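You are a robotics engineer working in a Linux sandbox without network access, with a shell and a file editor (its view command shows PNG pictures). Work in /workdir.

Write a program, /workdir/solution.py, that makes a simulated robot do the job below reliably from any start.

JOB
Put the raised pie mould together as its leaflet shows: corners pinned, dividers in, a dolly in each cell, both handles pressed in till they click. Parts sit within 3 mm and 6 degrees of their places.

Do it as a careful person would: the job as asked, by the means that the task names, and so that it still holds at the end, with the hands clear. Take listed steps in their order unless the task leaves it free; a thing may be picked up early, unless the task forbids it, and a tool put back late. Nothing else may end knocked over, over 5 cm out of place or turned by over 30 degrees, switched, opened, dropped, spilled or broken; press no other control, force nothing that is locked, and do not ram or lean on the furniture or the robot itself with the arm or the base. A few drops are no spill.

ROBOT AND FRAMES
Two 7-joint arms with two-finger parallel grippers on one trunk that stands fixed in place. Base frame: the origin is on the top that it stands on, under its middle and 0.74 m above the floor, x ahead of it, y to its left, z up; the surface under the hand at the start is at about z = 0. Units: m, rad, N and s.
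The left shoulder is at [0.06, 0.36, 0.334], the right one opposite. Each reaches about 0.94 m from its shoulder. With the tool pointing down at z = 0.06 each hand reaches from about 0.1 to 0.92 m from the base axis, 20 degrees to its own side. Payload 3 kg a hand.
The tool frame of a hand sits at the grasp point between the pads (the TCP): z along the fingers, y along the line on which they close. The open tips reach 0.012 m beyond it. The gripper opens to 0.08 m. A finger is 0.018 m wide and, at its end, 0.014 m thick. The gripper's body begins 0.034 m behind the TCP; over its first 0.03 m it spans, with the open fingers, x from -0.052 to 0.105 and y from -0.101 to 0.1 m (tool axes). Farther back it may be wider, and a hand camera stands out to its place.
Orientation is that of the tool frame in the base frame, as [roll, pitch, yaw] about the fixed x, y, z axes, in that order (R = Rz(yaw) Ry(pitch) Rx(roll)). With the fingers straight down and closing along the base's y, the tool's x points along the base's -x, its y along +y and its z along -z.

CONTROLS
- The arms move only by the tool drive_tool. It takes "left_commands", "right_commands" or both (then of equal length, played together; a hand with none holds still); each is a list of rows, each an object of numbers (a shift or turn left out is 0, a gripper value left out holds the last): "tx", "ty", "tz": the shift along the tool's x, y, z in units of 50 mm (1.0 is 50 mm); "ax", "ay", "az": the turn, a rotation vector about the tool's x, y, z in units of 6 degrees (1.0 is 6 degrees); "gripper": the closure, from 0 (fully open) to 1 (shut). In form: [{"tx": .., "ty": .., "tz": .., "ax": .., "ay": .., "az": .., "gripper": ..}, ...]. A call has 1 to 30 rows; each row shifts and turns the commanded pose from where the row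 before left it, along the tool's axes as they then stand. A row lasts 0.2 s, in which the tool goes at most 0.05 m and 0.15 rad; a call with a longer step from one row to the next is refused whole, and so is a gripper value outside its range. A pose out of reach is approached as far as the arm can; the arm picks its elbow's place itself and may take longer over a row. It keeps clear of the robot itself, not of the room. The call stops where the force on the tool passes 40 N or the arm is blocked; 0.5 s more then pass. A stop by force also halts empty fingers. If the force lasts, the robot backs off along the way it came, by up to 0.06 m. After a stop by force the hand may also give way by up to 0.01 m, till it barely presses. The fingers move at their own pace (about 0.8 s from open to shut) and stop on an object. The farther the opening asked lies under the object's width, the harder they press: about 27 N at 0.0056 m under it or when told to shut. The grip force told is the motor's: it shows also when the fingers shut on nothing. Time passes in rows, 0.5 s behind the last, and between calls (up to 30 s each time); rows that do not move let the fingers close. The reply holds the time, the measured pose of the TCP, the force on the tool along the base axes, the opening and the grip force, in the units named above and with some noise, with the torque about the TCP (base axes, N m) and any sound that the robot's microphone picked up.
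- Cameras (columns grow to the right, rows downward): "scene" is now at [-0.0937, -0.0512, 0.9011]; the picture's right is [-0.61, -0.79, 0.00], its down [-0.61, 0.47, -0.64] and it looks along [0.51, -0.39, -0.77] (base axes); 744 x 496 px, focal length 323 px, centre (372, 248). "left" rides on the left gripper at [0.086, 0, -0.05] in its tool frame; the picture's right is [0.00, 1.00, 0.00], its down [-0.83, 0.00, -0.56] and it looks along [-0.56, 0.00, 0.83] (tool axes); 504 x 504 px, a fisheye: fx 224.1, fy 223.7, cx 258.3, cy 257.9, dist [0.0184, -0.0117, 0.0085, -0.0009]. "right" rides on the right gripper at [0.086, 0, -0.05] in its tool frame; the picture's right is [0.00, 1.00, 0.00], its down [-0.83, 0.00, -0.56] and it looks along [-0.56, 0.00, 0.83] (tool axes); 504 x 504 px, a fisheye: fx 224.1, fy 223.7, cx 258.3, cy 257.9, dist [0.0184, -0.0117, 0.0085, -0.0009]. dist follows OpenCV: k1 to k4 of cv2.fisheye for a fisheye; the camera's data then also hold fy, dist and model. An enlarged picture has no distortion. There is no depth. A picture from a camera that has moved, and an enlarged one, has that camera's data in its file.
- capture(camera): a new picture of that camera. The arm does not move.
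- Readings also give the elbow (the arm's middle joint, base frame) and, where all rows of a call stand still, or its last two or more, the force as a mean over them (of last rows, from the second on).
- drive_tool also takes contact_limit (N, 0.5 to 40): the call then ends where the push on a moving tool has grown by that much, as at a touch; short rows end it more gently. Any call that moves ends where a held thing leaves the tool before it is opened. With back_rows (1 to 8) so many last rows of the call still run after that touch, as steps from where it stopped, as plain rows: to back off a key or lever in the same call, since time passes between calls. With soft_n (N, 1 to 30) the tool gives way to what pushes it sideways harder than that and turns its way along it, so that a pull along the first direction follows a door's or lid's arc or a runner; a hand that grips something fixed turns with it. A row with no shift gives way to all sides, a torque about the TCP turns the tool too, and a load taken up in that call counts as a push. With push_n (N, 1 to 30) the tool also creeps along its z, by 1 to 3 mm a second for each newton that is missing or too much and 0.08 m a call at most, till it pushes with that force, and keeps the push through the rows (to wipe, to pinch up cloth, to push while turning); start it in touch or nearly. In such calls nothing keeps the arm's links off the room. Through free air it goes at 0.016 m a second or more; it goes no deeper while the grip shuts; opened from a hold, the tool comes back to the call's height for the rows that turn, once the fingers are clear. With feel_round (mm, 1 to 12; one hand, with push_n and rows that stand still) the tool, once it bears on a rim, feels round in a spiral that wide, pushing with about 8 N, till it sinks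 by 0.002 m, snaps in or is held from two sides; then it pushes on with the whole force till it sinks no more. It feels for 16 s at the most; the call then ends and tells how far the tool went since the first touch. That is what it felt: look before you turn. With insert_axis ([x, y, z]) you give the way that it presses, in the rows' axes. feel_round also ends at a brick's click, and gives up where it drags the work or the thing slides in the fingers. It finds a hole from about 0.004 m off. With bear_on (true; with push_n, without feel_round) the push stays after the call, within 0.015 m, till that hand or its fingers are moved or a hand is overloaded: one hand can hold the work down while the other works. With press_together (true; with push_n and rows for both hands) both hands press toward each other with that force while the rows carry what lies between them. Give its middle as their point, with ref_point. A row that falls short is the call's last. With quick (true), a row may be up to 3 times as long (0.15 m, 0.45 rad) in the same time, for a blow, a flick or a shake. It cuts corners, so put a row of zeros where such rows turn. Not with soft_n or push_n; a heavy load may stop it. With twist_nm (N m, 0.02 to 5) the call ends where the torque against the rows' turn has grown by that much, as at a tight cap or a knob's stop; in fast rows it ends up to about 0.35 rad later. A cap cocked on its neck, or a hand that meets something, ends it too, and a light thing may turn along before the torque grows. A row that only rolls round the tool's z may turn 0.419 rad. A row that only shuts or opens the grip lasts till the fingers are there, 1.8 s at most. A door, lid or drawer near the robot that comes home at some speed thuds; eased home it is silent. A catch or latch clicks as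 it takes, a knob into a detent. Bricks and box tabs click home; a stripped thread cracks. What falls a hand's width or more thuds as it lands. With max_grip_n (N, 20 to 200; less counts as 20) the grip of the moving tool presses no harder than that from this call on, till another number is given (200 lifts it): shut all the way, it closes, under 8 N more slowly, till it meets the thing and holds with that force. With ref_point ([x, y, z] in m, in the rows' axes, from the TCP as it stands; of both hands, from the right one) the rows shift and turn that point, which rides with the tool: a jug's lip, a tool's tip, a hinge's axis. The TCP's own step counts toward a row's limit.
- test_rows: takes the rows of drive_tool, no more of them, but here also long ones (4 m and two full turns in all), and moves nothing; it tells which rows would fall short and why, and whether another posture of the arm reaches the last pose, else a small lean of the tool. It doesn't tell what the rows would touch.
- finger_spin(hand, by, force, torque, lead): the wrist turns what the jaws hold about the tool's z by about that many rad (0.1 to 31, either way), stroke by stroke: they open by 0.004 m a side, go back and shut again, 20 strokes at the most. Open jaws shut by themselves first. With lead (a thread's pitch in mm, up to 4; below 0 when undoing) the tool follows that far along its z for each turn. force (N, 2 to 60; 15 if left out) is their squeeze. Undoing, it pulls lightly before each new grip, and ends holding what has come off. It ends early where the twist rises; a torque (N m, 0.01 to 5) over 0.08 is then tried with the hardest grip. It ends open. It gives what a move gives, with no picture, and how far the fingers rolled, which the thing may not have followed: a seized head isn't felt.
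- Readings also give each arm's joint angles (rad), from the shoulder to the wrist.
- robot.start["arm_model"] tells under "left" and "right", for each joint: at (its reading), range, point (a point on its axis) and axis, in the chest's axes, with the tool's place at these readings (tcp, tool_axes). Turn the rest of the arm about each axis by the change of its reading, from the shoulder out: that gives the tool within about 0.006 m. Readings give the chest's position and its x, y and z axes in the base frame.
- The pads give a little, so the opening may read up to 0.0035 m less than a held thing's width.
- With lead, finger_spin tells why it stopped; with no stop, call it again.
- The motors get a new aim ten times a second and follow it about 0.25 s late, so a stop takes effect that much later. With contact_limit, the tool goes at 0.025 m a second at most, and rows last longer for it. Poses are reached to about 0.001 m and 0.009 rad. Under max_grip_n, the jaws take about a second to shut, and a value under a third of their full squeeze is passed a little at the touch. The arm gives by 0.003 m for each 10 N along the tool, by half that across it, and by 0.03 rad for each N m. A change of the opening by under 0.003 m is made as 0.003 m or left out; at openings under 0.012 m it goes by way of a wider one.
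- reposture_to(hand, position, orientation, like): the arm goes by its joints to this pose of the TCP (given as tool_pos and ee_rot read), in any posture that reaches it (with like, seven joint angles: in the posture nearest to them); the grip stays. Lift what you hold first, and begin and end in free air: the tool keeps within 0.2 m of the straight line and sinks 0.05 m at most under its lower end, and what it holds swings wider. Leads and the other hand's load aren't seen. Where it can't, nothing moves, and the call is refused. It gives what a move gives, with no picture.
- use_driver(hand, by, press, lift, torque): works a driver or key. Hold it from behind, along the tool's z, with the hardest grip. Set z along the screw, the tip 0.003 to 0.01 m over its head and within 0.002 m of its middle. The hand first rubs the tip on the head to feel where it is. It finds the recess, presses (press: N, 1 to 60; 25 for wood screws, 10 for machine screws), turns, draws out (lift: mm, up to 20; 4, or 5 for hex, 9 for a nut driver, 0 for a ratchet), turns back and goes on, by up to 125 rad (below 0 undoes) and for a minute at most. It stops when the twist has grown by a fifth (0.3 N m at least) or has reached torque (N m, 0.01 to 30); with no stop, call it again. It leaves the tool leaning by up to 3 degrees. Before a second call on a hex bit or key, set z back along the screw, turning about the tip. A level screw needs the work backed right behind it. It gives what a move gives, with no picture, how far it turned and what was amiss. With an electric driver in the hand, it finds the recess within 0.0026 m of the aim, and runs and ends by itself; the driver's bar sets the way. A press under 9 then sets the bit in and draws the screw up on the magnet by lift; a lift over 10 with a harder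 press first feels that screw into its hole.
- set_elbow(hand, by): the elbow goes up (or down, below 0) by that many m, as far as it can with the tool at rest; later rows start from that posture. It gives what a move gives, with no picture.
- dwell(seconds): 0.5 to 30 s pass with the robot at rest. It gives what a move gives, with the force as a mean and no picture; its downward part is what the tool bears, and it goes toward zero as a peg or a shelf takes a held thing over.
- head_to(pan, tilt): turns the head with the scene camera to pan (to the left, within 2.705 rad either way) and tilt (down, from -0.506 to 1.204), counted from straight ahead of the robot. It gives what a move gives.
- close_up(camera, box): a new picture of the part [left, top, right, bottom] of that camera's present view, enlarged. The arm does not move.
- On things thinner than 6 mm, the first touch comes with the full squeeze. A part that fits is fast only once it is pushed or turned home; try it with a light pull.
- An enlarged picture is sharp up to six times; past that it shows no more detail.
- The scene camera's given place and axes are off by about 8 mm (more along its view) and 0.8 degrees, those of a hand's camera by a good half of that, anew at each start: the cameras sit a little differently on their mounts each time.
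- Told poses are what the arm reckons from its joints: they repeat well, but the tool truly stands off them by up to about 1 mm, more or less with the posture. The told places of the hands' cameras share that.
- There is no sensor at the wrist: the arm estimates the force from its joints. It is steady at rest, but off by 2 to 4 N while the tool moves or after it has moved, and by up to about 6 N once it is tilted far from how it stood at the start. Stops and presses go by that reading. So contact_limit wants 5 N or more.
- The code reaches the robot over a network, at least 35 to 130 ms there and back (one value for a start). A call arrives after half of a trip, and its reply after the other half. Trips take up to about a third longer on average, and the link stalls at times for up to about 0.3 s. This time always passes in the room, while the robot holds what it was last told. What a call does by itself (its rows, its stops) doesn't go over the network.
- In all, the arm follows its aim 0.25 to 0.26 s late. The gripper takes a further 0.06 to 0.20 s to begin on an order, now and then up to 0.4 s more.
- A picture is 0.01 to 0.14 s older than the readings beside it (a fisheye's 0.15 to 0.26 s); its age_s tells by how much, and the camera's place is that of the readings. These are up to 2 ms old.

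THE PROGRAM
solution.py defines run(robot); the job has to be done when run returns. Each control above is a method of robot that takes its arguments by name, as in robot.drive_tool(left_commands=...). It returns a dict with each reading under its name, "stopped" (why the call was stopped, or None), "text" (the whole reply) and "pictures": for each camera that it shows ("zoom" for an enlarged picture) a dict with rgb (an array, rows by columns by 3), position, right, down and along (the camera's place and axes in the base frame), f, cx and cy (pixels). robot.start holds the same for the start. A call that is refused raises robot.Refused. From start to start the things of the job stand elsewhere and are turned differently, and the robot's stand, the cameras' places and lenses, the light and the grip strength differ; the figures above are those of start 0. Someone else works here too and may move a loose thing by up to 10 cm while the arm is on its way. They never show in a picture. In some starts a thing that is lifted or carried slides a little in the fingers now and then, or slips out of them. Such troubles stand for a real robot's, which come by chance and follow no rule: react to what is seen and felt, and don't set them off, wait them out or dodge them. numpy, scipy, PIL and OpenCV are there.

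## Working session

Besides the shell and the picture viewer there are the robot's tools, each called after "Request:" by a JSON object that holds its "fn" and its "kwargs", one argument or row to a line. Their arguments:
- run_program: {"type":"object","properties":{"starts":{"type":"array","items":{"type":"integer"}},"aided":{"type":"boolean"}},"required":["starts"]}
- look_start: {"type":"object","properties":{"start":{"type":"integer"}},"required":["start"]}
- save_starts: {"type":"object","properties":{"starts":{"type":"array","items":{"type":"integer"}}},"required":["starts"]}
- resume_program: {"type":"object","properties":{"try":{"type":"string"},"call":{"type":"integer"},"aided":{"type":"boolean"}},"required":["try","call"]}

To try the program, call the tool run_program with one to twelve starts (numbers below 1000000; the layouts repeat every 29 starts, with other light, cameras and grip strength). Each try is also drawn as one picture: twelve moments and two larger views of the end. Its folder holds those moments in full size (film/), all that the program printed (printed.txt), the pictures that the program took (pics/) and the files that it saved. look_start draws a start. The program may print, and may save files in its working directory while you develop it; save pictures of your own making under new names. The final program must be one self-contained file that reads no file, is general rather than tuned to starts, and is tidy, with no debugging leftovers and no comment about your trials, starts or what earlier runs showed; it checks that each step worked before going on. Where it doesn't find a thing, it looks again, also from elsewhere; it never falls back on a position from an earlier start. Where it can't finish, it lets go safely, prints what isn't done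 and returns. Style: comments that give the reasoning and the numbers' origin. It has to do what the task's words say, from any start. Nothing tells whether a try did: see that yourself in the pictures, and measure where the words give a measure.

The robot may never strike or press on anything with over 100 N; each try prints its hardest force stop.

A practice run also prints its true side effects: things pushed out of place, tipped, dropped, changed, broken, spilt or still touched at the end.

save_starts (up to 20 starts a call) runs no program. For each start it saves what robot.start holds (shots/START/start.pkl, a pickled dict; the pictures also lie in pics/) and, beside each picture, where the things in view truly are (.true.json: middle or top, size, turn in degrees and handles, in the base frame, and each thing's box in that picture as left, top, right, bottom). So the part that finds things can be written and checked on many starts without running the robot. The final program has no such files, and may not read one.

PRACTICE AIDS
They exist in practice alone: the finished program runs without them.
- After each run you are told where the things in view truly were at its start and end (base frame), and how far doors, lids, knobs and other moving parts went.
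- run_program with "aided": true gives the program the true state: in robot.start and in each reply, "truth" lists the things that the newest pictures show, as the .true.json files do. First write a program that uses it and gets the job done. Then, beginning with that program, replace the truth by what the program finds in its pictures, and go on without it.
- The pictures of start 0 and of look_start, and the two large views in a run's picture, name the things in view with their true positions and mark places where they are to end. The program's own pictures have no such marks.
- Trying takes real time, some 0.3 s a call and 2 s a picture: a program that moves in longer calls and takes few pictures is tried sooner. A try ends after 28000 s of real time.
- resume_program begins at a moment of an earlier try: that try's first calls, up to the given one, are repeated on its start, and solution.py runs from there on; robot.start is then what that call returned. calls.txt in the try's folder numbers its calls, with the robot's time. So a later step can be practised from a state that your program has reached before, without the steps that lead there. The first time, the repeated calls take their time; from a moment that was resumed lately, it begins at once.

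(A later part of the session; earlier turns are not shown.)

View /workdir/view/a.png

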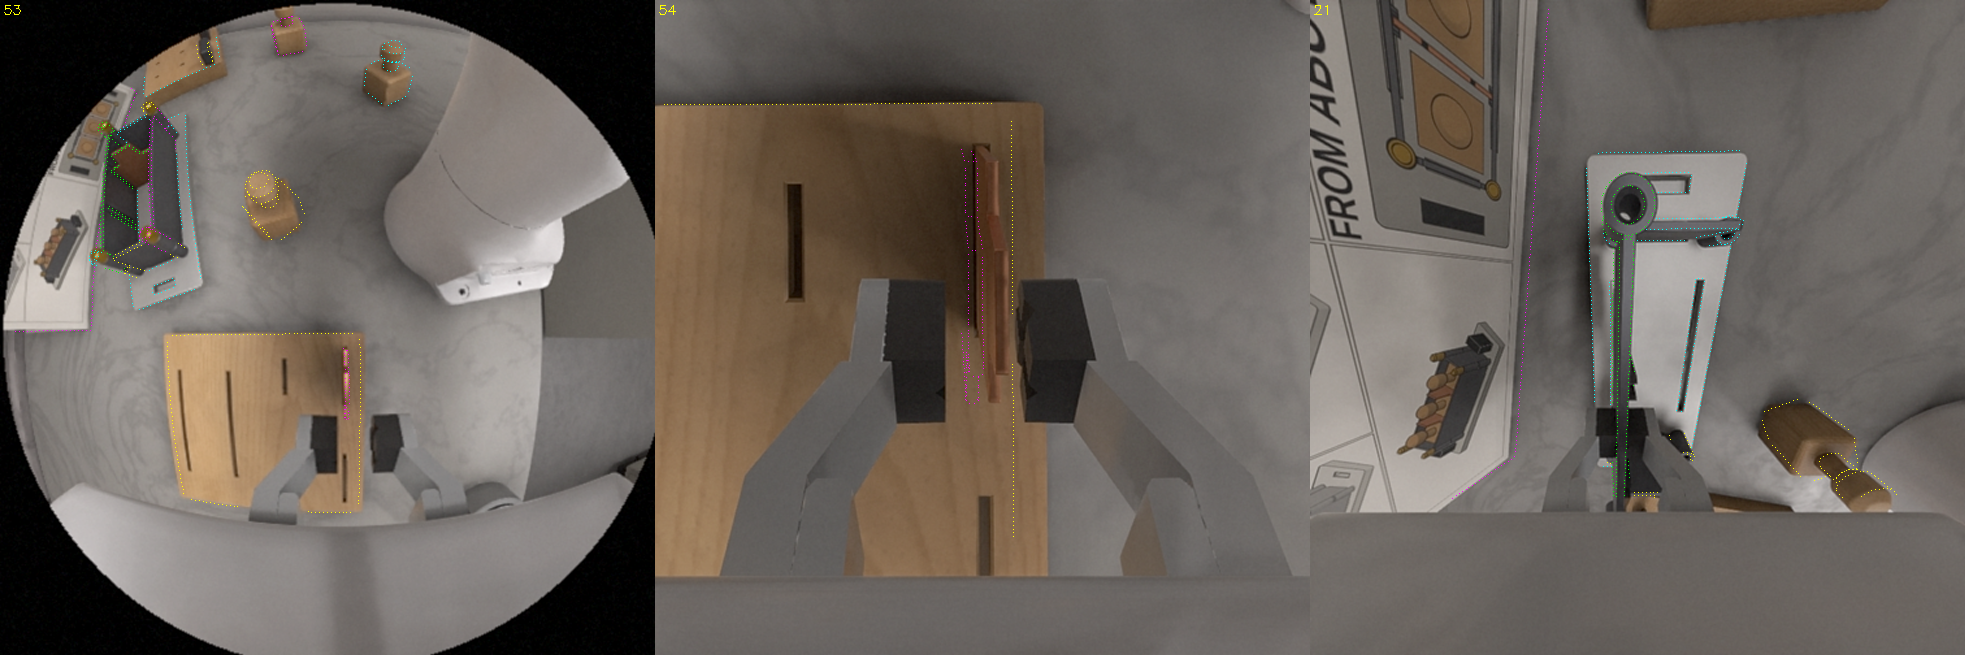

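```bash
cd /workdir && ls -la . src tools exp runs && wc -l src/* tools/*.py && cat src/a_head.py src/b_shape.py
```

```text
.:
total 108
drwxr-xr-x 10 agent agent  4096 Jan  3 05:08 .
drwxr-xr-x 22 root  root   4096 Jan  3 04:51 ..
drwxr-xr-x  2 agent agent  4096 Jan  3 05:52 exp
drwxr-xr-x  2 agent agent  4096 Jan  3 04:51 pics
drwxr-xr-x 18 agent agent  4096 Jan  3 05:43 runs
drwxr-xr-x 31 agent agent  4096 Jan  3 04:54 shots
-rw-r--r--  1 agent agent 62209 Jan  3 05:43 solution.py
drwxr-xr-x  2 agent agent  4096 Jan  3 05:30 src
drwxr-xr-x  3 agent agent  4096 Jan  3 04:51 start0
drwxr-xr-x  2 agent agent  4096 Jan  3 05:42 tools
drwxr-xr-x  2 agent agent  4096 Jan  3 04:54 view

exp:
total 212
drwxr-xr-x  2 agent agent  4096 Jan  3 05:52 .
drwxr-xr-x 10 agent agent  4096 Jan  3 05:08 ..
-rw-r--r--  1 agent agent  1233 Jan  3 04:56 e1.py
-rw-r--r--  1 agent agent  2509 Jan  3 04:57 e2.py
-rw-r--r--  1 agent agent  3369 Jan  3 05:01 e3.py
-rw-r--r--  1 agent agent  3657 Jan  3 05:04 e4.py
-rw-r--r--  1 agent agent   996 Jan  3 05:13 e5.py
-rw-r--r--  1 agent agent  2117 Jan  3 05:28 e6.py
-rw-r--r--  1 agent agent   868 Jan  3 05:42 e7.py
-rw-r--r--  1 agent agent   833 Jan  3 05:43 e8.py
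-rw-r--r--  1 agent agent   801 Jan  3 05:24 h1.py
-rw-r--r--  1 agent agent   673 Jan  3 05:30 h2.py
-rw-r--r--  1 agent agent   278 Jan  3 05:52 h3.py
-rw-r--r--  1 agent agent  1372 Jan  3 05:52 h4.py
-rw-r--r--  1 agent agent  1908 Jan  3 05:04 kin.py
-rw-r--r--  1 agent agent  3233 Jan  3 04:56 lib.py
-rw-r--r--  1 agent agent  1445 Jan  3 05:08 m1.py
-rw-r--r--  1 agent agent  1029 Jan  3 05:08 m2.py
-rw-r--r--  1 agent agent  1741 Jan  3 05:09 m3.py
-rw-r--r--  1 agent agent  2341 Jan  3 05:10 m4.py
-rw-r--r--  1 agent agent  2517 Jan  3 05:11 m5.py
-rw-r--r--  1 agent agent  1581 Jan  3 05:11 m6.py
-rw-r--r--  1 agent agent  1551 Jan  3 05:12 m7.py
-rw-r--r--  1 agent agent  1628 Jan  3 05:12 m8.py
-rw-r--r--  1 agent agent  1140 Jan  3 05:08 mount.pkl
-rw-r--r--  1 agent agent   495 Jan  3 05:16 p0.py
-rw-r--r--  1 agent agent  1598 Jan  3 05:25 p1.py
-rw-r--r--  1 agent agent  1983 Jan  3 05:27 p2.py
-rw-r--r--  1 agent agent  1876 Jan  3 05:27 p3.py
-rw-r--r--  1 agent agent 73532 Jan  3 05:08 pnp.pkl
-rw-r--r--  1 agent agent  5139 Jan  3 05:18 rooms.pkl
-rw-r--r--  1 agent agent   379 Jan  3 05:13 s0.py
-rw-r--r--  1 agent agent   220 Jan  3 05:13 s1.py
-rw-r--r--  1 agent agent  1117 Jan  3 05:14 s2.py
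-rw-r--r--  1 agent agent   697 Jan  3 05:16 s3.py

runs:
total 72
drwxr-xr-x 18 agent agent 4096 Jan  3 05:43 .
drwxr-xr-x 10 agent agent 4096 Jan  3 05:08 ..
drwxr-xr-x  4 agent agent 4096 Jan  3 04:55 003_start4
drwxr-xr-x  4 agent agent 4096 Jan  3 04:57 004_start5
drwxr-xr-x  4 agent agent 4096 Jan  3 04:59 005_start5
drwxr-xr-x  4 agent agent 4096 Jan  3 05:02 006_start5
drwxr-xr-x  4 agent agent 4096 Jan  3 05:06 007_start22
drwxr-xr-x  4 agent agent 4096 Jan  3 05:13 008_start29
drwxr-xr-x  4 agent agent 4096 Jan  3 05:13 008_start30
drwxr-xr-x  4 agent agent 4096 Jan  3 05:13 008_start31
drwxr-xr-x  4 agent agent 4096 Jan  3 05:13 008_start32
drwxr-xr-x  4 agent agent 4096 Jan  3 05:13 008_start33
drwxr-xr-x  4 agent agent 4096 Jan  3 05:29 009_start24
drwxr-xr-x  4 agent agent 4096 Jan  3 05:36 010_start28
drwxr-xr-x  4 agent agent 4096 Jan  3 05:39 010_start4
drwxr-xr-x  4 agent agent 4096 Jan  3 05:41 011_start4
drwxr-xr-x  4 agent agent 4096 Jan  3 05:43 012_start4
drwxr-xr-x  4 agent agent 4096 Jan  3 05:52 013_start4

src:
total 84
drwxr-xr-x  2 agent agent  4096 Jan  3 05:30 .
drwxr-xr-x 10 agent agent  4096 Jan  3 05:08 ..
-rw-r--r--  1 agent agent  2341 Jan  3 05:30 a_head.py
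-rw-r--r--  1 agent agent  4583 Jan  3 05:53 b_shape.py
-rw-r--r--  1 agent agent  6408 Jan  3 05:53 c_parts.py
-rw-r--r--  1 agent agent  7035 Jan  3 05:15 d_view.py
-rw-r--r--  1 agent agent  9301 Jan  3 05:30 e_scene.py
-rw-r--r--  1 agent agent 10281 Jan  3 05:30 f_arm.py
-rw-r--r--  1 agent agent  7207 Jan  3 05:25 g_plan.py
-rw-r--r--  1 agent agent  4042 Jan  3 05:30 h_robot.py
-rw-r--r--  1 agent agent  9256 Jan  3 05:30 i_job.py

tools:
total 52
drwxr-xr-x  2 agent agent 4096 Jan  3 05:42 .
drwxr-xr-x 10 agent agent 4096 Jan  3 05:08 ..
-rw-r--r--  1 agent agent  539 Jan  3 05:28 build.py
-rw-r--r--  1 agent agent 4181 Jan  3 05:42 dev.py
-rw-r--r--  1 agent agent  938 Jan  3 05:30 devhooks.py
-rw-r--r--  1 agent agent  705 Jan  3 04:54 layouts.py
-rw-r--r--  1 agent agent  550 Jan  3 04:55 mont.py
-rw-r--r--  1 agent agent 1436 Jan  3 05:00 ortho.py
-rw-r--r--  1 agent agent 1368 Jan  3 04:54 plot.py
-rw-r--r--  1 agent agent 1721 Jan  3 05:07 rect.py
-rw-r--r--  1 agent agent  740 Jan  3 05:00 shots.py
-rw-r--r--  1 agent agent  392 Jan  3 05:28 sv.py
  100 src/a_head.py
  103 src/b_shape.py
  179 src/c_parts.py
  143 src/d_view.py
  192 src/e_scene.py
  192 src/f_arm.py
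  152 src/g_plan.py
   90 src/h_robot.py
  198 src/i_job.py
   11 tools/build.py
   65 tools/dev.py
   18 tools/devhooks.py
   13 tools/layouts.py
   12 tools/mont.py
   23 tools/ortho.py
   25 tools/plot.py
   20 tools/rect.py
   15 tools/shots.py
    7 tools/sv.py
 1558 total
"""Put the raised pie mould together in the order of its leaflet.

The hand camera finds and measures every thing by fitting its drawn edges to the
pictures.  A small planner picks a grasp and an arm posture for each part, because the
kit lies close to the arm's own foot and to a wall.  Lengths are in metres, except in
the drawings of the parts, which are in millimetres.
"""
import itertools

import cv2
import numpy as np
from scipy.ndimage import gaussian_filter, maximum_filter1d
from scipy.spatial import ConvexHull
from scipy.spatial.distance import cdist
from scipy.spatial.transform import Rotation

MM = 0.001
PI = np.pi
RNG = np.random.default_rng(0)


class Trouble(Exception):
    """A step did not work; the text says what was seen or felt."""


# ----------------------------------------------------------------------------- poses

def pose(shift=(0, 0, 0), turn=(0, 0, 0)):
    """4 x 4 pose from a shift and a rotation vector."""
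    T = np.eye(4)
    T[:3, :3] = cv2.Rodrigues(np.array(turn, float))[0]
    T[:3, 3] = shift
    return T


def flat(x=0.0, y=0.0, z=0.0, yaw=0.0):
    return pose((x, y, z), (0, 0, yaw))


def moved(x):
    return pose(x[:3], x[3:6])


def inv(T):
    out = np.eye(4)
    out[:3, :3] = T[:3, :3].T
    out[:3, 3] = -T[:3, :3].T @ T[:3, 3]
    return out


def apply(T, points):
    return points @ T[:3, :3].T + T[:3, 3]


def raised(T, by):
    return flat(z=by) @ T


def turn_of(T):
    return Rotation.from_matrix(T[:3, :3]).as_rotvec()


def yaw_of(T):
    return np.arctan2(T[1, 0], T[0, 0])


def tilt_of(T):
    return np.arccos(np.clip(T[2, 2], -1, 1))


def upright(T, height=0.0):
    """The pose without its tilt; the point at that height on its axis stays put."""
    return flat(*(T @ flat(z=height))[:3, 3], yaw_of(T)) @ flat(z=-height)


def on_table(T):
    return flat(*T[:2, 3], 0, yaw_of(T))


def norm(v):
    return np.sqrt((np.asarray(v) ** 2).sum(-1))


def unit(v):
    return v / np.maximum(norm(v), 1e-12)[..., None]


def apart(A, B):
    return norm(A[:3, 3] - B[:3, 3])


def wrap(angle, period=2 * PI):
    return (angle + period / 2) % period - period / 2


def hand_down(yaw, lean=0.0):
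    """Tool pointing down with its camera side heading to yaw; lean > 0 lifts the camera."""
    return flat(yaw=yaw) @ pose(turn=(PI, 0, 0)) @ pose(turn=(0, lean, 0))


# ---------------------------------------------------------------------------- shapes

class Shape:
    """A drawing of a thing: edges for the camera, convex solids for hiding and hitting."""

    STEP = 0.6  # mm between edge points; pictures thin them out to a few pixels

    def __init__(self):
        self.points = np.zeros((0, 3))
        self.along = np.zeros((0, 3))
        self.radius = np.zeros(0)  # not 0: the point lies on the axis of a rounded edge
        self.solids = []
        self.boxes = []

    def add(self, points, along, radius=0.0):
        self.points = np.vstack([self.points, points * MM])
        self.along = np.vstack([self.along, unit(along) + 0 * points])
        self.radius = np.r_[self.radius, np.full(len(points), radius * MM)]

    def line(self, a, b, radius=0.0):
        a, b = np.array(a, float), np.array(b, float)
        n = int(norm(b - a) / self.STEP + 0.43)
        t = (np.arange(1, n - 1) + 0.5) / n
        for r in ((radius, -radius) if radius else (0,)):
            self.add(a + t[:, None] * (b - a), b - a, r)

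    def loop(self, corners):
        for a, b in zip(corners, corners[1:] + corners[:1]):
            self.line(a, b)

    def frame(self, x, y, z, half_x, half_y):
        self.loop([(x + i * half_x, y + j * half_y, z)
                   for i, j in ((1, 1), (-1, 1), (-1, -1), (1, -1))])

    def ring(self, x, y, z, r):
        a = np.linspace(0, 2 * PI, int(2 * PI * r / self.STEP), endpoint=False)
        c, s = np.cos(a), np.sin(a)
        self.add(np.c_[x + r * c, y + r * s, z + 0 * a], np.c_[-s, c, 0 * a])

    def solid(self, corners):
        corners = np.array(corners, float) * MM
        self.solids.append(np.unique(ConvexHull(corners).equations.round(7), axis=0))
        self.boxes.append((corners.min(0), corners.max(0)))

    def block(self, xs, ys, zs):
        self.solid(list(itertools.product(xs, ys, zs)))

    def plate(self, half_outline, thickness):
        """Edges of a plate in the x-z plane, from the right half of its outline."""
        outline = half_outline + [(-x, z) for x, z in half_outline[::-1]]
        for y in (-thickness / 2, thickness / 2):
            self.loop([(x, y, z) for x, z in outline])
        for x, z in outline:
            self.line((x, -thickness / 2, z), (x, thickness / 2, z))

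    def slab(self, half_outline, thickness):
        self.solid([(i * x, j * thickness / 2, z)
                    for x, z in half_outline for i in (-1, 1) for j in (-1, 1)])

    def turned(self, x, profile):
        """A convex body of revolution about an upright axis, from its (radius, z) rims."""
        a = np.linspace(0, 2 * PI, 20, endpoint=False)
        for r, z in profile:
            self.ring(x, 0, z, r)
        for (r0, z0), (r1, z1) in zip(profile, profile[1:]):
            if r0 == r1:
                self.line((x, 0, z0), (x, 0, z1), r0)
        self.solid(np.vstack([np.c_[x + r * np.cos(a), r * np.sin(a), z + 0 * a]
                              for r, z in profile]))

    def rounded(self, half_x, half_y, z0, z1, r):
        """A box whose edges are rounded with radius r: only its outline shows."""
        core = np.array(list(itertools.product((r - half_x, half_x - r),
                                               (r - half_y, half_y - r), (z0 + r, z1 - r))))
        for a, b in itertools.combinations(core, 2):
            if np.count_nonzero(a != b) == 1:
                self.line(a, b, r)
        ball = unit(np.array([d for d in itertools.product((0, 1, 2), repeat=3) if any(d)]))
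        self.solid(np.vstack([c + r * ball * np.sign(c - core.mean(0)) for c in core]))

    def bounds(self):
        return np.min(self.boxes, (0, 1)), np.max(self.boxes, (0, 1))

    def corners(self):
        return np.array(list(itertools.product(*zip(*self.bounds()))))

    def hides(self, eye, points, grow):
        """Which lines from the eye to the points (own frame) pass through the solids."""
        hidden = np.zeros(len(points), bool)
        low, high = self.bounds()
        beside = norm(np.cross(unit(points - eye), (low + high) / 2 - eye))
        if np.all(beside > norm(high - low) / 2):
            return hidden
        for planes in self.solids:
            start = planes[:, :3] @ eye + planes[:, 3] - grow
            rate = (points - eye) @ planes[:, :3].T
            t = -start / np.where(abs(rate) < 1e-12, 1e-12, rate)
            enter = np.where(rate <= -1e-12, t, 0).max(1, initial=0)
            leave = np.where(rate > -1e-12, t, 1).min(1, initial=1)
            hidden |= enter < leave
        return hidden
```

```bash
cd /workdir && cat src/c_parts.py src/d_view.py
```

```text
# -------------------------------------------------------------------------- drawings
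# Sizes in mm, measured on the kit.  Each origin is the middle of the thing's underside.

def draw_board(half_x, half_y, height):
    s = Shape()
    s.block((-half_x, half_x), (-half_y, half_y), (0, height))
    for k in (-1, 1):  # the corners are rounded, so the lines stop short of them
        s.line((5 - half_x, k * half_y, height), (half_x - 5, k * half_y, height))
        s.line((k * half_x, 5 - half_y, height), (k * half_x, half_y - 5, height))
    return s


def draw_base():
    s = draw_board(135.7, 49.85, 14)
    for k in (-1, 1):
        s.frame(0, k * 32, 14, 61.3, 3.3)
        s.frame(k * 90, 0, 14, 3.3, 19.3)
        s.frame(k * 120, 0, 14, 5.3, 16.3)
        s.ring(k * 90, 32, 14, 4.1)
        s.ring(k * 90, -32, 14, 4.1)
    return s


def draw_wall(outline, knuckle_x, knuckle_z):
    s = Shape()
    s.plate(outline, 4)
    s.slab(outline[:3], 4)
    s.slab(outline[3:], 4)
    for x in (-knuckle_x, knuckle_x):
        s.turned(x, [(7.2, z) for z in knuckle_z])
        s.ring(x, 0, knuckle_z[1], 4.45)  # the funnel that takes the pin
    return s


def draw_short_wall():
    outline = [(16.5, 0), (18, 1.5), (18, 8), (23.6, 8), (23.6, 65.5), (21.1, 68)]
    return draw_wall(outline, 32, (8, 36.5))


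def draw_long_wall():
    s = draw_wall([(58.5, 0), (60, 1.5), (60, 8), (79.3, 8), (81.8, 10.5), (81.8, 68)],
                  90, (37, 68))
    for x in (-33.8, -26.2, 26.2, 33.8):  # ribs for the dividers, on the -y face only
        s.block((x - 1.5, x + 1.5), (-5, -2), (8, 65))
        for side in (-1.5, 1.5):
            s.line((x + side, -5, 8), (x + side, -5, 63))
    return s


def draw_divider():
    s = Shape()
    outline = [(27.2, 0), (29.2, 2), (29.2, 56), (16, 56), (12.9, 78)]
    s.plate(outline, 2.9)
    s.slab(outline[:3], 2.9)
    s.slab(outline[3:], 2.9)
    return s


def draw_pin():
    s = Shape()
    s.turned(0, [(1.0, 0), (2.5, 3), (2.5, 67)])
    s.turned(0, [(7, 67), (7, 81), (5, 83)])
    return s


def draw_dolly():
    s = Shape()
    s.rounded(22.2, 22.2, 0.6, 51, 4.3)
    s.turned(0, [(8.85, 51), (8.85, 65.7)])
    s.turned(0, [(8.85, 65.7), (13.4, 71), (13.4, 83.7), (8.1, 89.5)])
    return s


def draw_handle():
    s = Shape()
    s.rounded(23.9, 7.9, 8, 38, 3.5)
    tab = [(13.5, 0), (15, 1.5), (15, 8)]
    s.plate(tab, 8)
    s.slab(tab, 8)
    return s


def draw_leaflet():
    """From the middle of its lower edge; the sheet leans back on a wedge."""
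    s = Shape()
    s.solid([(x, y, z) for x in (-210, 210) for y, z in ((0, 0), (190, 0), (190, 268), (0, 2))])
    s.line((-210, 0, 2), (210, 0, 2))
    for x in (-210, 210):
        s.line((x, 0, 2), (x, 95, 135))
    return s


def draw_finger():
    """In the tool's frame, with its pad's face at y = 0."""
    s = Shape()
    s.block((-8.9, 8.9), (0, 14.3), (-5.2, 10.3))
    slant = np.linspace((8.9, 8.15, 15.5, -5.2), (10, 18.1, 26.6, -24), 3)
    for ends in (slant[:2], slant[1:]):
        s.solid([(k * x, y, z) for k in (-1, 1) for x, *ys, z in ends for y in ys])
    s.block((-10, 10), (11, 27), (-40, -25))
    s.line((8.9, 1, 10.25), (8.9, 14.3, 10.25))
    s.line((8.9, 1, -5.2), (8.9, 9.4, -5.2))
    s.line((-8.9, 1, -5.2), (-8.9, 8.15, -5.2))
    s.line((8.9, 8.15, -5.2), (-8.9, 8.15, -5.2))
    s.line((8.9, 8.15, -5.2), (10, 18.1, -24))
    s.line((8.9, 15.5, -5.2), (10, 26.6, -24))
    for y in (9.4, 14.3):
        s.line((8.9, y, -5.2), (8.9, y, 10.25))
    return s


def draw_palm():
    s = Shape()
    for half, zs in ((21, (-46, -34)), (25, (-65, -46)), (32, (-118, -65))):
        s.block((-half, half), (-104, 104), zs)
    s.block((-52, -24), (-17, 17), (-83, -45))     # plug
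    s.block((-32, 32), (-92, 92), (-158, -118))    # cable and wrist buttons
    return s


def draw_camera():
    s = Shape()
    s.block((74, 113), (-14, 14), (-86, -49))
    s.block((28, 80), (-7, 7), (-105, -70))        # bracket
    return s


BASE, RACK, BLOCK = draw_base(), draw_board(99.6, 104.7, 18), draw_board(65, 65, 32)
LEAFLET, LEAFLET_SLOPE = draw_leaflet(), np.arctan2(266, 190)
FINGER, PALM, CAMERA = draw_finger(), draw_palm(), draw_camera()


class Kind:
    """A sort of part.

    holds:  ways to take it: (height down to which the fingers may go, width between the pads,
            heading of the tool's x in degrees or None for any, shift along that heading)
    turns:  in how many turns about the upright it fits its place; None for any
    gates:  heights above its place at which it has to meet a slot, a hole or a groove
    places: (x, y, z, yaw in degrees) on the base, from the leaflet's plan
    """

    def __init__(self, name, shape, holds, turns, gates, places):
        self.name, self.shape, self.holds, self.turns = name, shape, holds, turns
        self.gates = np.array(gates) * MM
        self.places = [in_mm(*place) for place in places]


def in_mm(x, y, z, yaw=0):
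    return flat(x * MM, y * MM, z * MM, np.radians(yaw))


SHORT = Kind("short wall", draw_short_wall(), [(47, 4, 0, 0)], 2, [8],
             [(90, 0, 6, 90), (-90, 0, 6, 90)])
LONG = Kind("long wall", draw_long_wall(), [(48, 4, 0, 0)], 1, [32, 8],
            [(0, 32, 6, 0), (0, -32, 6, 180)])
PIN = Kind("pin", draw_pin(), [(70, 14, None, 0)], None, [67, 36, 7],
           [(x, y, 7) for x in (90, -90) for y in (32, -32)])
DIVIDER = Kind("divider", draw_divider(), [(60, 3, 0, 0)], 2, [60],
               [(30, 0, 14, 90), (-30, 0, 14, 90)])
DOLLY = Kind("dolly", draw_dolly(), [(71, 27, None, 0)], 4, [78, 60],
             [(0, 0, 14), (60, 0, 14), (-60, 0, 14)])
# Beside the short wall there is room only for fingers that hold a handle by its ends.
HANDLE = Kind("handle", draw_handle(),
              [(22, 48, 90, 0), (24, 48, 90, 4), (24, 48, 90, -4), (20, 16, 0, 0)], 2, [8],
              [(120, 0, 6, 90), (-120, 0, 6, 90)])
ORDER = (SHORT, LONG, PIN, DIVIDER, DOLLY, HANDLE)

# The slots and holes of the two wooden holders in which the kit stands.
IN_RACK = ([(LONG, in_mm(0, y, 10)) for y in (30, 90)]
           + [(SHORT, in_mm(x, -30, 10)) for x in (-56, 56)]
           + [(DIVIDER, in_mm(x, -90, 9)) for x in (-56, 56)])
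IN_BLOCK = ([(PIN, in_mm(x, y, 6)) for x in (-22, 22) for y in (-2, 44)]
            + [(HANDLE, in_mm(x, -46.5, 24)) for x in (-41, 41)])

TABLE = Shape()
TABLE.block((-2000, 2000), (-2000, 2000), (-100, 0))

# -------------------------------------------------------------------------- pictures

class View:
    """One picture, the pose of its camera and the (shape, pose) pairs of the hand in it."""

    def __init__(self, picture, camera, hand=()):
        self.data, self.camera, self.hand = picture, camera, list(hand)
        self.rgb = np.asarray(picture["rgb"])
        # Ratios of brightness do not depend on the light; the 12 keeps grain in the dark low.
        self.log = np.log(self.rgb.astype(np.float32) + 12)
        self.fisheye = picture.get("model") == "fisheye"

    def pixels(self, P):
        """Pixel places of points given in the camera's frame."""
        d = self.data
        if self.fisheye:
            r = np.hypot(P[..., 0], P[..., 1]) + 1e-12
            angle = np.arctan2(r, P[..., 2])
            scale = angle * np.polyval([*d["dist"][::-1], 1], np.minimum(angle, 1.6) ** 2) / r
        else:
            scale = 1 / np.maximum(P[..., 2], 1e-6)
        centre = [d["cx"] - 0.5, d["cy"] - 0.5]  # arrays count from a pixel's middle
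        return P[..., :2] * scale[..., None] * [d["f"], d.get("fy", d["f"])] + centre

    def shows(self, uv, rim=4):
        size = np.array(self.rgb.shape[1::-1])
        inside = np.all((uv > rim) & (uv < size - 1 - rim), -1)
        if self.fisheye:  # the lens draws a disc of 254 px radius
            inside &= norm(uv - [self.data["cx"], self.data["cy"]]) < 252 - rim
        return inside


def seen_edges(view, shape, T, screens):
    """Edge points of a shape (T: shape to camera) that the view shows, 3 px or more apart."""
    eye = inv(T)[:3, 3]
    points = shape.points + shape.radius[:, None] * unit(np.cross(shape.along, shape.points - eye))
    uv = view.pixels(apply(T, points))
    run = view.pixels(apply(T, points + shape.along * Shape.STEP * MM)) - uv
    length = np.minimum(norm(run), 3) * view.shows(uv)
    keep = np.flatnonzero(np.diff(np.floor(np.cumsum(length) / 3), prepend=0))
    keep = keep[~shape.hides(eye, points[keep], -0.1 * MM)]
    for screen, S in screens:
        keep = keep[~screen.hides(inv(S)[:3, 3], apply(inv(S) @ T, points[keep]), 0.7 * MM)]
    return points[keep], uv[keep], unit(run[keep])


def edge_strength(view, uv, run, reach, taps):
    """Contrast across the drawn edges, from -reach to +reach pixels off them."""
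    pitch = reach / (taps // 2)
    blur = max(0.6, 0.6 * float(np.median(pitch)))
    image = cv2.GaussianBlur(view.log, (0, 0), blur)
    steps = (np.arange(taps + 2) - taps // 2 - 1) * pitch[:, None]
    across = uv[:, None] + steps[..., None] * (run[:, None, ::-1] * [-1, 1])
    profile = 0
    for side in (-1.5, 0, 1.5):
        at = (across + side * run[:, None]).astype(np.float32)
        profile = profile + cv2.remap(image, at, None, cv2.INTER_CUBIC,
                                      borderMode=cv2.BORDER_REPLICATE) / 3
    slope = norm(profile[:, 2:] - profile[:, :-2]) / (2 * pitch[:, None])
    return slope * np.hypot(blur, 0.8)


class Fit:
    """Fits numbers x (0 = as expected) so that drawn edges fall on edges in the pictures.

    Each sight is (view, shape, place, screens): place(x) is the shape's pose in the camera's
    frame, screens are the (shape, pose) pairs that may hide it.  spread says how far each
    number may be off.  support is the share of the drawn edges that were found.
    """

    TAPS = 41
    FAINT = 0.035  # contrast at which an edge counts half; grain and wood stay below it

    def __init__(self, sights, spread):
        self.sights = sights
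        self.spread = np.array(spread, float)
        self.x = np.zeros(len(spread))
        self.support, self.count, self.doubt = 0.0, 0, self.spread.copy()
        width = 1.0
        while width > 0.02 and self.search(width) > 6:
            width *= 0.4
        for _ in range(3):
            self.settle()

    def gather(self, width):
        """Per edge point: pixels moved per unit of x, reach in pixels, contrast profile."""
        out = []
        for view, shape, place, screens in self.sights:
            points, uv, run = seen_edges(view, shape, place(self.x), screens)
            if len(points):
                normal = run[:, ::-1] * [-1, 1]
                J = np.stack([((view.pixels(apply(place(self.x + d), points)) - uv) * normal).sum(1)
                              for d in 1e-6 * np.eye(len(self.x))], 1) / 1e-6
                reach = np.clip(2.5 * width * norm(J * self.spread), 5, 150)
                out.append((J, reach, edge_strength(view, uv, run, reach, self.TAPS)))
        return [np.concatenate(column) for column in zip(*out)] if out else None

    def search(self, width):
        """Try many x at once and take the best; returns the reach in pixels that it had."""
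        data = self.gather(width)
        if data is None:
            return 0
        J, reach, contrast = (a[::len(data[0]) // 500 + 1] for a in data)
        half = self.TAPS // 2
        crest = contrast / (maximum_filter1d(contrast, 5, axis=1) + 1e-9)
        merit = crest ** 2 * contrast ** 2 / (contrast ** 2 + (2 * self.FAINT) ** 2)
        merit[:, [0, -1]] = merit.mean(1, keepdims=True)
        best, cloud = np.zeros((1, len(self.x))), width * self.spread
        for count in (2000, 700, 400):
            tries = best[RNG.integers(len(best), size=count)]
            tries = np.vstack([best, tries + RNG.normal(size=tries.shape) * cloud])
            tap = np.clip(np.rint(tries @ (J.T * half / reach)).astype(int) + half, 0, 2 * half)
            score = merit[np.arange(len(J)), tap].mean(1)
            score -= 0.003 * (((self.x + tries) / self.spread) ** 2).sum(1)
            best, cloud = tries[np.argsort(-score)[:12]], cloud * 0.3
        self.x = self.x + best[0]
        return np.percentile(reach, 75)

    def settle(self):
        """Least squares on the nearest crests of contrast, to a fraction of a pixel."""
        data = self.gather(0)
        if data is None:
            return
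        J, reach, contrast = data
        left, mid, right = contrast[:, :-2], contrast[:, 1:-1], contrast[:, 2:]
        merit = ((mid > left) & (mid >= right)) * mid ** 2 / (mid ** 2 + self.FAINT ** 2)
        tap = np.arange(1, self.TAPS - 1) - self.TAPS // 2
        tap = tap + np.clip((right - left) / np.maximum(2 * (2 * mid - left - right), 1e-9), -1, 1)
        where = tap * reach[:, None] / (self.TAPS // 2)
        rows, step, prior = np.arange(len(J)), 0 * self.x, self.spread ** -2.0
        for gate in (2.0, 1.5, 1.0, 1.0):
            off = where - (J @ step)[:, None]
            near = merit * np.exp(-0.5 * (off / gate) ** 2)
            pick = near.argmax(1)
            weight = near[rows, pick]
            H = (J.T * weight) @ J + np.diag(prior)
            step = np.linalg.solve(H, (J.T * weight) @ where[rows, pick] - prior * self.x)
        self.x = self.x + step
        self.support, self.count = float(weight.mean()), len(J)
        self.doubt = np.sqrt(np.diag(np.linalg.inv(H)))
        self.weight, self.miss = weight, off[rows, pick]
```

```bash
cd /workdir && cat src/e_scene.py
```

```text
# ----------------------------------------------------------------------------- scene

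class Thing:
    """A shape at a pose.  It moves with its holder: the rack, block, base or hand."""

    def __init__(self, name, shape, T, holder=None, kind=None):
        self.name, self.shape, self.kind = name, shape, kind
        self.put(T, holder)

    def put(self, T, holder):
        self.holder = holder
        self.local = inv(holder.pose) @ T if holder else T

    @property
    def pose(self):
        return self.holder.pose @ self.local if self.holder else self.local


class TopView:
    """The table from above, on a grid, at any height; made from several pictures."""

    CELL = 0.003
    XS, YS = np.arange(-0.1, 0.8, CELL), np.arange(-1.0, 0.7, CELL)

    def __init__(self, views):
        self.views = views
        self.layers = {}

    def layer(self, cue, z):
        """A cue at height z (mm), as a mean in which the nearest cameras count most."""
        if (cue, z) not in self.layers:
            grid = np.stack(np.meshgrid(self.XS, self.YS, z * MM, indexing="ij"), -1)[:, :, 0]
            total, weights = 0, 1.0
            for view in self.views:
                P = apply(inv(view.camera), grid)
                uv = view.pixels(P).astype(np.float32)
                # Most of a picture is grey table: its median takes out light and colour cast.
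                grey = np.median(view.log[40:300, 100:400], (0, 1))
                image = cv2.remap(view.log, uv, None, cv2.INTER_LINEAR) - grey
                weight = view.shows(uv, 6) / norm(P) ** 5
                total, weights = total + weight * getattr(self, cue)(image), weights + weight
            self.layers[cue, z] = gaussian_filter(total / weights, 0.7)
        return self.layers[cue, z]

    @staticmethod
    def wood(image):
        return np.clip((image[..., 0] - image[..., 2] - 0.15) / 0.3, 0, 1)

    @staticmethod
    def light(image):
        return np.clip(image.mean(2), -0.6, 0.6)

    @staticmethod
    def edge(image):
        """+1 on an edge along x, -1 on one along y: twice its heading, as a complex number."""
        gx, gy = np.gradient(image, axis=(0, 1))
        doubled = ((gy - 1j * gx) ** 2).mean(2)
        return doubled / (abs(doubled) + 0.04 ** 2)

    def scan(self, probes, yaws, allowed):
        """Yield score and pose where a pattern of (cue, weight, z, points) probes fits best."""
        best = np.full(allowed.shape, -9, np.float32)
        heading = np.zeros(allowed.shape)
        pad, (rows, columns) = 90, allowed.shape
        for yaw in yaws:
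            score = np.zeros_like(best)
            for cue, weight, z, points in probes:
                spin = np.exp(-2j * yaw) if cue == "edge" else 1
                field = (self.layer(cue, z) * spin).real * weight / len(points)
                field = np.pad(field.astype(np.float32), pad)
                cells = points * MM @ flat(yaw=yaw)[:2, :2].T / self.CELL
                for i, j in np.rint(cells).astype(int) + pad:
                    score += field[i:i + rows, j:j + columns]
            heading[score > best] = yaw
            best = np.maximum(best, score)
        best[~allowed] = -9
        while best.max() > 0:
            i, j = np.unravel_index(best.argmax(), best.shape)
            yield best[i, j], flat(self.XS[i], self.YS[j], 0, heading[i, j])
            best[max(i - 5, 0):i + 6, max(j - 5, 0):j + 6] = -9

    def table_side(self):
        """y of the table's right edge: the one long line along x beyond the arm's foot."""
        score = self.layer("edge", 0).real[(self.XS > 0.08) & (self.XS < 0.6)].mean(0)
        score[self.YS > FOOT[1, 3] - 0.15] = 0
        note('side', self.YS[score.argmax()].round(3), score.max().round(2))
        return self.YS[score.argmax()] if score.max() > 0.25 else None

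    def inside(self, T, low, high):
        grid = np.stack(np.meshgrid(self.XS, self.YS, 0, indexing="ij"), -1)[:, :, 0]
        P = apply(inv(T), grid)
        return np.all((P > low) & (P < high), -1)


def rim(half_x, half_y, count):
    """Points round a rectangle."""
    t = np.linspace(-1, 1, count, endpoint=False)
    one = np.ones(count)
    return np.c_[np.r_[t, one, -t, -one] * half_x, np.r_[-one, t, one, -t] * half_y]


def level_edges(items, z, weights):
    """Probes for the edges at height z (mm) that run along x and along y."""
    points = np.vstack([apply(T, shape.points) for shape, T in items]) / MM
    along = np.vstack([shape.along @ T[:3, :3].T for shape, T in items])
    found = [points[(abs(points[:, 2] - z) < 1) & (abs(along[:, k]) > 0.9), :2] for k in (0, 1)]
    return [("edge", sign * weight, z, spots[::len(spots) // 40 + 1])
            for sign, weight, spots in zip((1, -1), weights, found) if weight and len(spots)]


def pattern(shape, riders):
    """How to search the top view for a shape: its probes and the headings to try."""
    if shape is LEAFLET:  # its white margin against the darker table; it faces the robot
        probes = [("light", sign, 3, np.c_[np.linspace(-200, 200, 16), np.full(16, 2 + 6 * sign)])
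                  for sign in (1, -1)]
        for z, sign in itertools.product((25, 50, 85), (1, -1)):
            x, y = 210 - 6 * sign, z / np.tan(LEAFLET_SLOPE)
            probes.append(("light", sign / 3, z, np.array([(x, y), (-x, y)])))
        return probes, np.arange(-0.4, 0.4, 0.02) - PI / 2
    if shape is DOLLY.shape:  # wood within its knob and body, none round them
        rings = ((0.5, 85, 6), (0.3, 50, 16), (0.2, 3, 16), (-0.3, 85, 26), (-0.4, 50, 30),
                 (-0.3, 3, 30))
        return [("wood", w, z, rim(r, r, 3)) for w, z, r in rings], np.arange(0, PI / 2, 0.13)
    x, y, z = np.rint(shape.bounds()[1] / MM)
    items = [(shape, np.eye(4))] + [(part.shape, part.local) for part in riders]
    wall_tops = level_edges(items, z + 60, (0.5, 0))
    if shape is BASE:
        return level_edges(items[:1], z, (0.7, 0.7)) + wall_tops, np.arange(0, 2 * PI, 0.04)
    probes = [("wood", 0.6, z, rim(x - 6, y - 6, 5)), ("wood", 0.4, z, rim(0.57 * x, 0.57 * y, 2)),
              ("wood", -0.5, z, rim(x + 6, y + 6, 4)), ("wood", -0.5, 3, rim(x + 6, y + 6, 4))]
    for part in riders:  # black handles and brass heads tell the block's front from its back
        if part.kind in (HANDLE, PIN):
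            weight, height = (-0.2, 50) if part.kind is HANDLE else (0.03, 85)
            probes.append(("wood", weight, height, part.local[None, :2, 3] / MM))
    return probes + level_edges(items[:1], z, (0.15, 0.15)) + wall_tops, np.arange(0, 2 * PI, 0.05)


class Scene:
    """What is known of the table."""

    def __init__(self):
        self.things = []
        self.side = -1.0  # y of the table's right edge; the room's wall stands just beyond it
        self.back = 1.0   # x of the wall behind the table
        self.left = 0.8   # y from which on the other kit lies

    def riders(self, holder):
        return [thing for thing in self.things if thing.holder is holder]

    def screens(self, view, member):
        """What may hide a thing in a picture."""
        return view.hand + [(other.shape, inv(view.camera) @ other.pose)
                            for other in self.things if other is not member]

    def measure(self, thing, views, spread, pivot=None):
        """Fit a thing's pose.  spread: (x, y, z in mm, turns in mrad) in the pivot's frame."""
        pivot = thing.pose if pivot is None else pivot
        sights = []
        for view, member in itertools.product(views, [thing] + self.riders(thing)):
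            A, B = inv(view.camera) @ pivot, inv(pivot) @ member.pose
            sights.append((view, member.shape, lambda x, A=A, B=B: A @ moved(x) @ B,
                           self.screens(view, member)))
        fit = Fit(sights, np.maximum(spread, 1e-3) * 0.001)
        fit.pose = pivot @ moved(fit.x) @ inv(pivot) @ thing.pose
        note('   fit', thing.name, (fit.x * 1000).round(1), 'sup %.2f n %d' % (fit.support, fit.count))
        return fit

    def find(self, thing, top, near=None):
        """Put a thing where the top view shows it; False if it is nowhere to be seen."""
        allowed = top.inside(np.eye(4) if near is None else near,
                             *np.array([-1, 1]) * (2 if near is None else 0.16))
        for other in self.things:
            if other is not thing and not other.holder:
                low, high = other.shape.bounds()
                allowed &= ~top.inside(other.pose, low - 0.018, high + 0.018)
        before, best = thing.pose, (0, None)
        swing = 2.5 / thing.shape.bounds()[1][0]  # mrad that move its ends by 2.5 mm
        tries = top.scan(*pattern(thing.shape, self.riders(thing)), allowed)
        log = []
        for score, T in itertools.islice(tries, 4):
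            views = sorted(top.views, key=lambda view: apart(view.camera, T))[:2]
            thing.put(T, None)
            fit = self.measure(thing, views, (4, 4, 1, 0, 0, swing))
            log.append('%.2f+%.2f' % (score, fit.support))
            if score + fit.support > best[0]:
                best = score + fit.support, flat(*fit.pose[:2, 3], 0, yaw_of(fit.pose))
        note('find', thing.name, log)
        found = best[0] > 1.2
        thing.put(best[1] if found else before, None)
        return found
```

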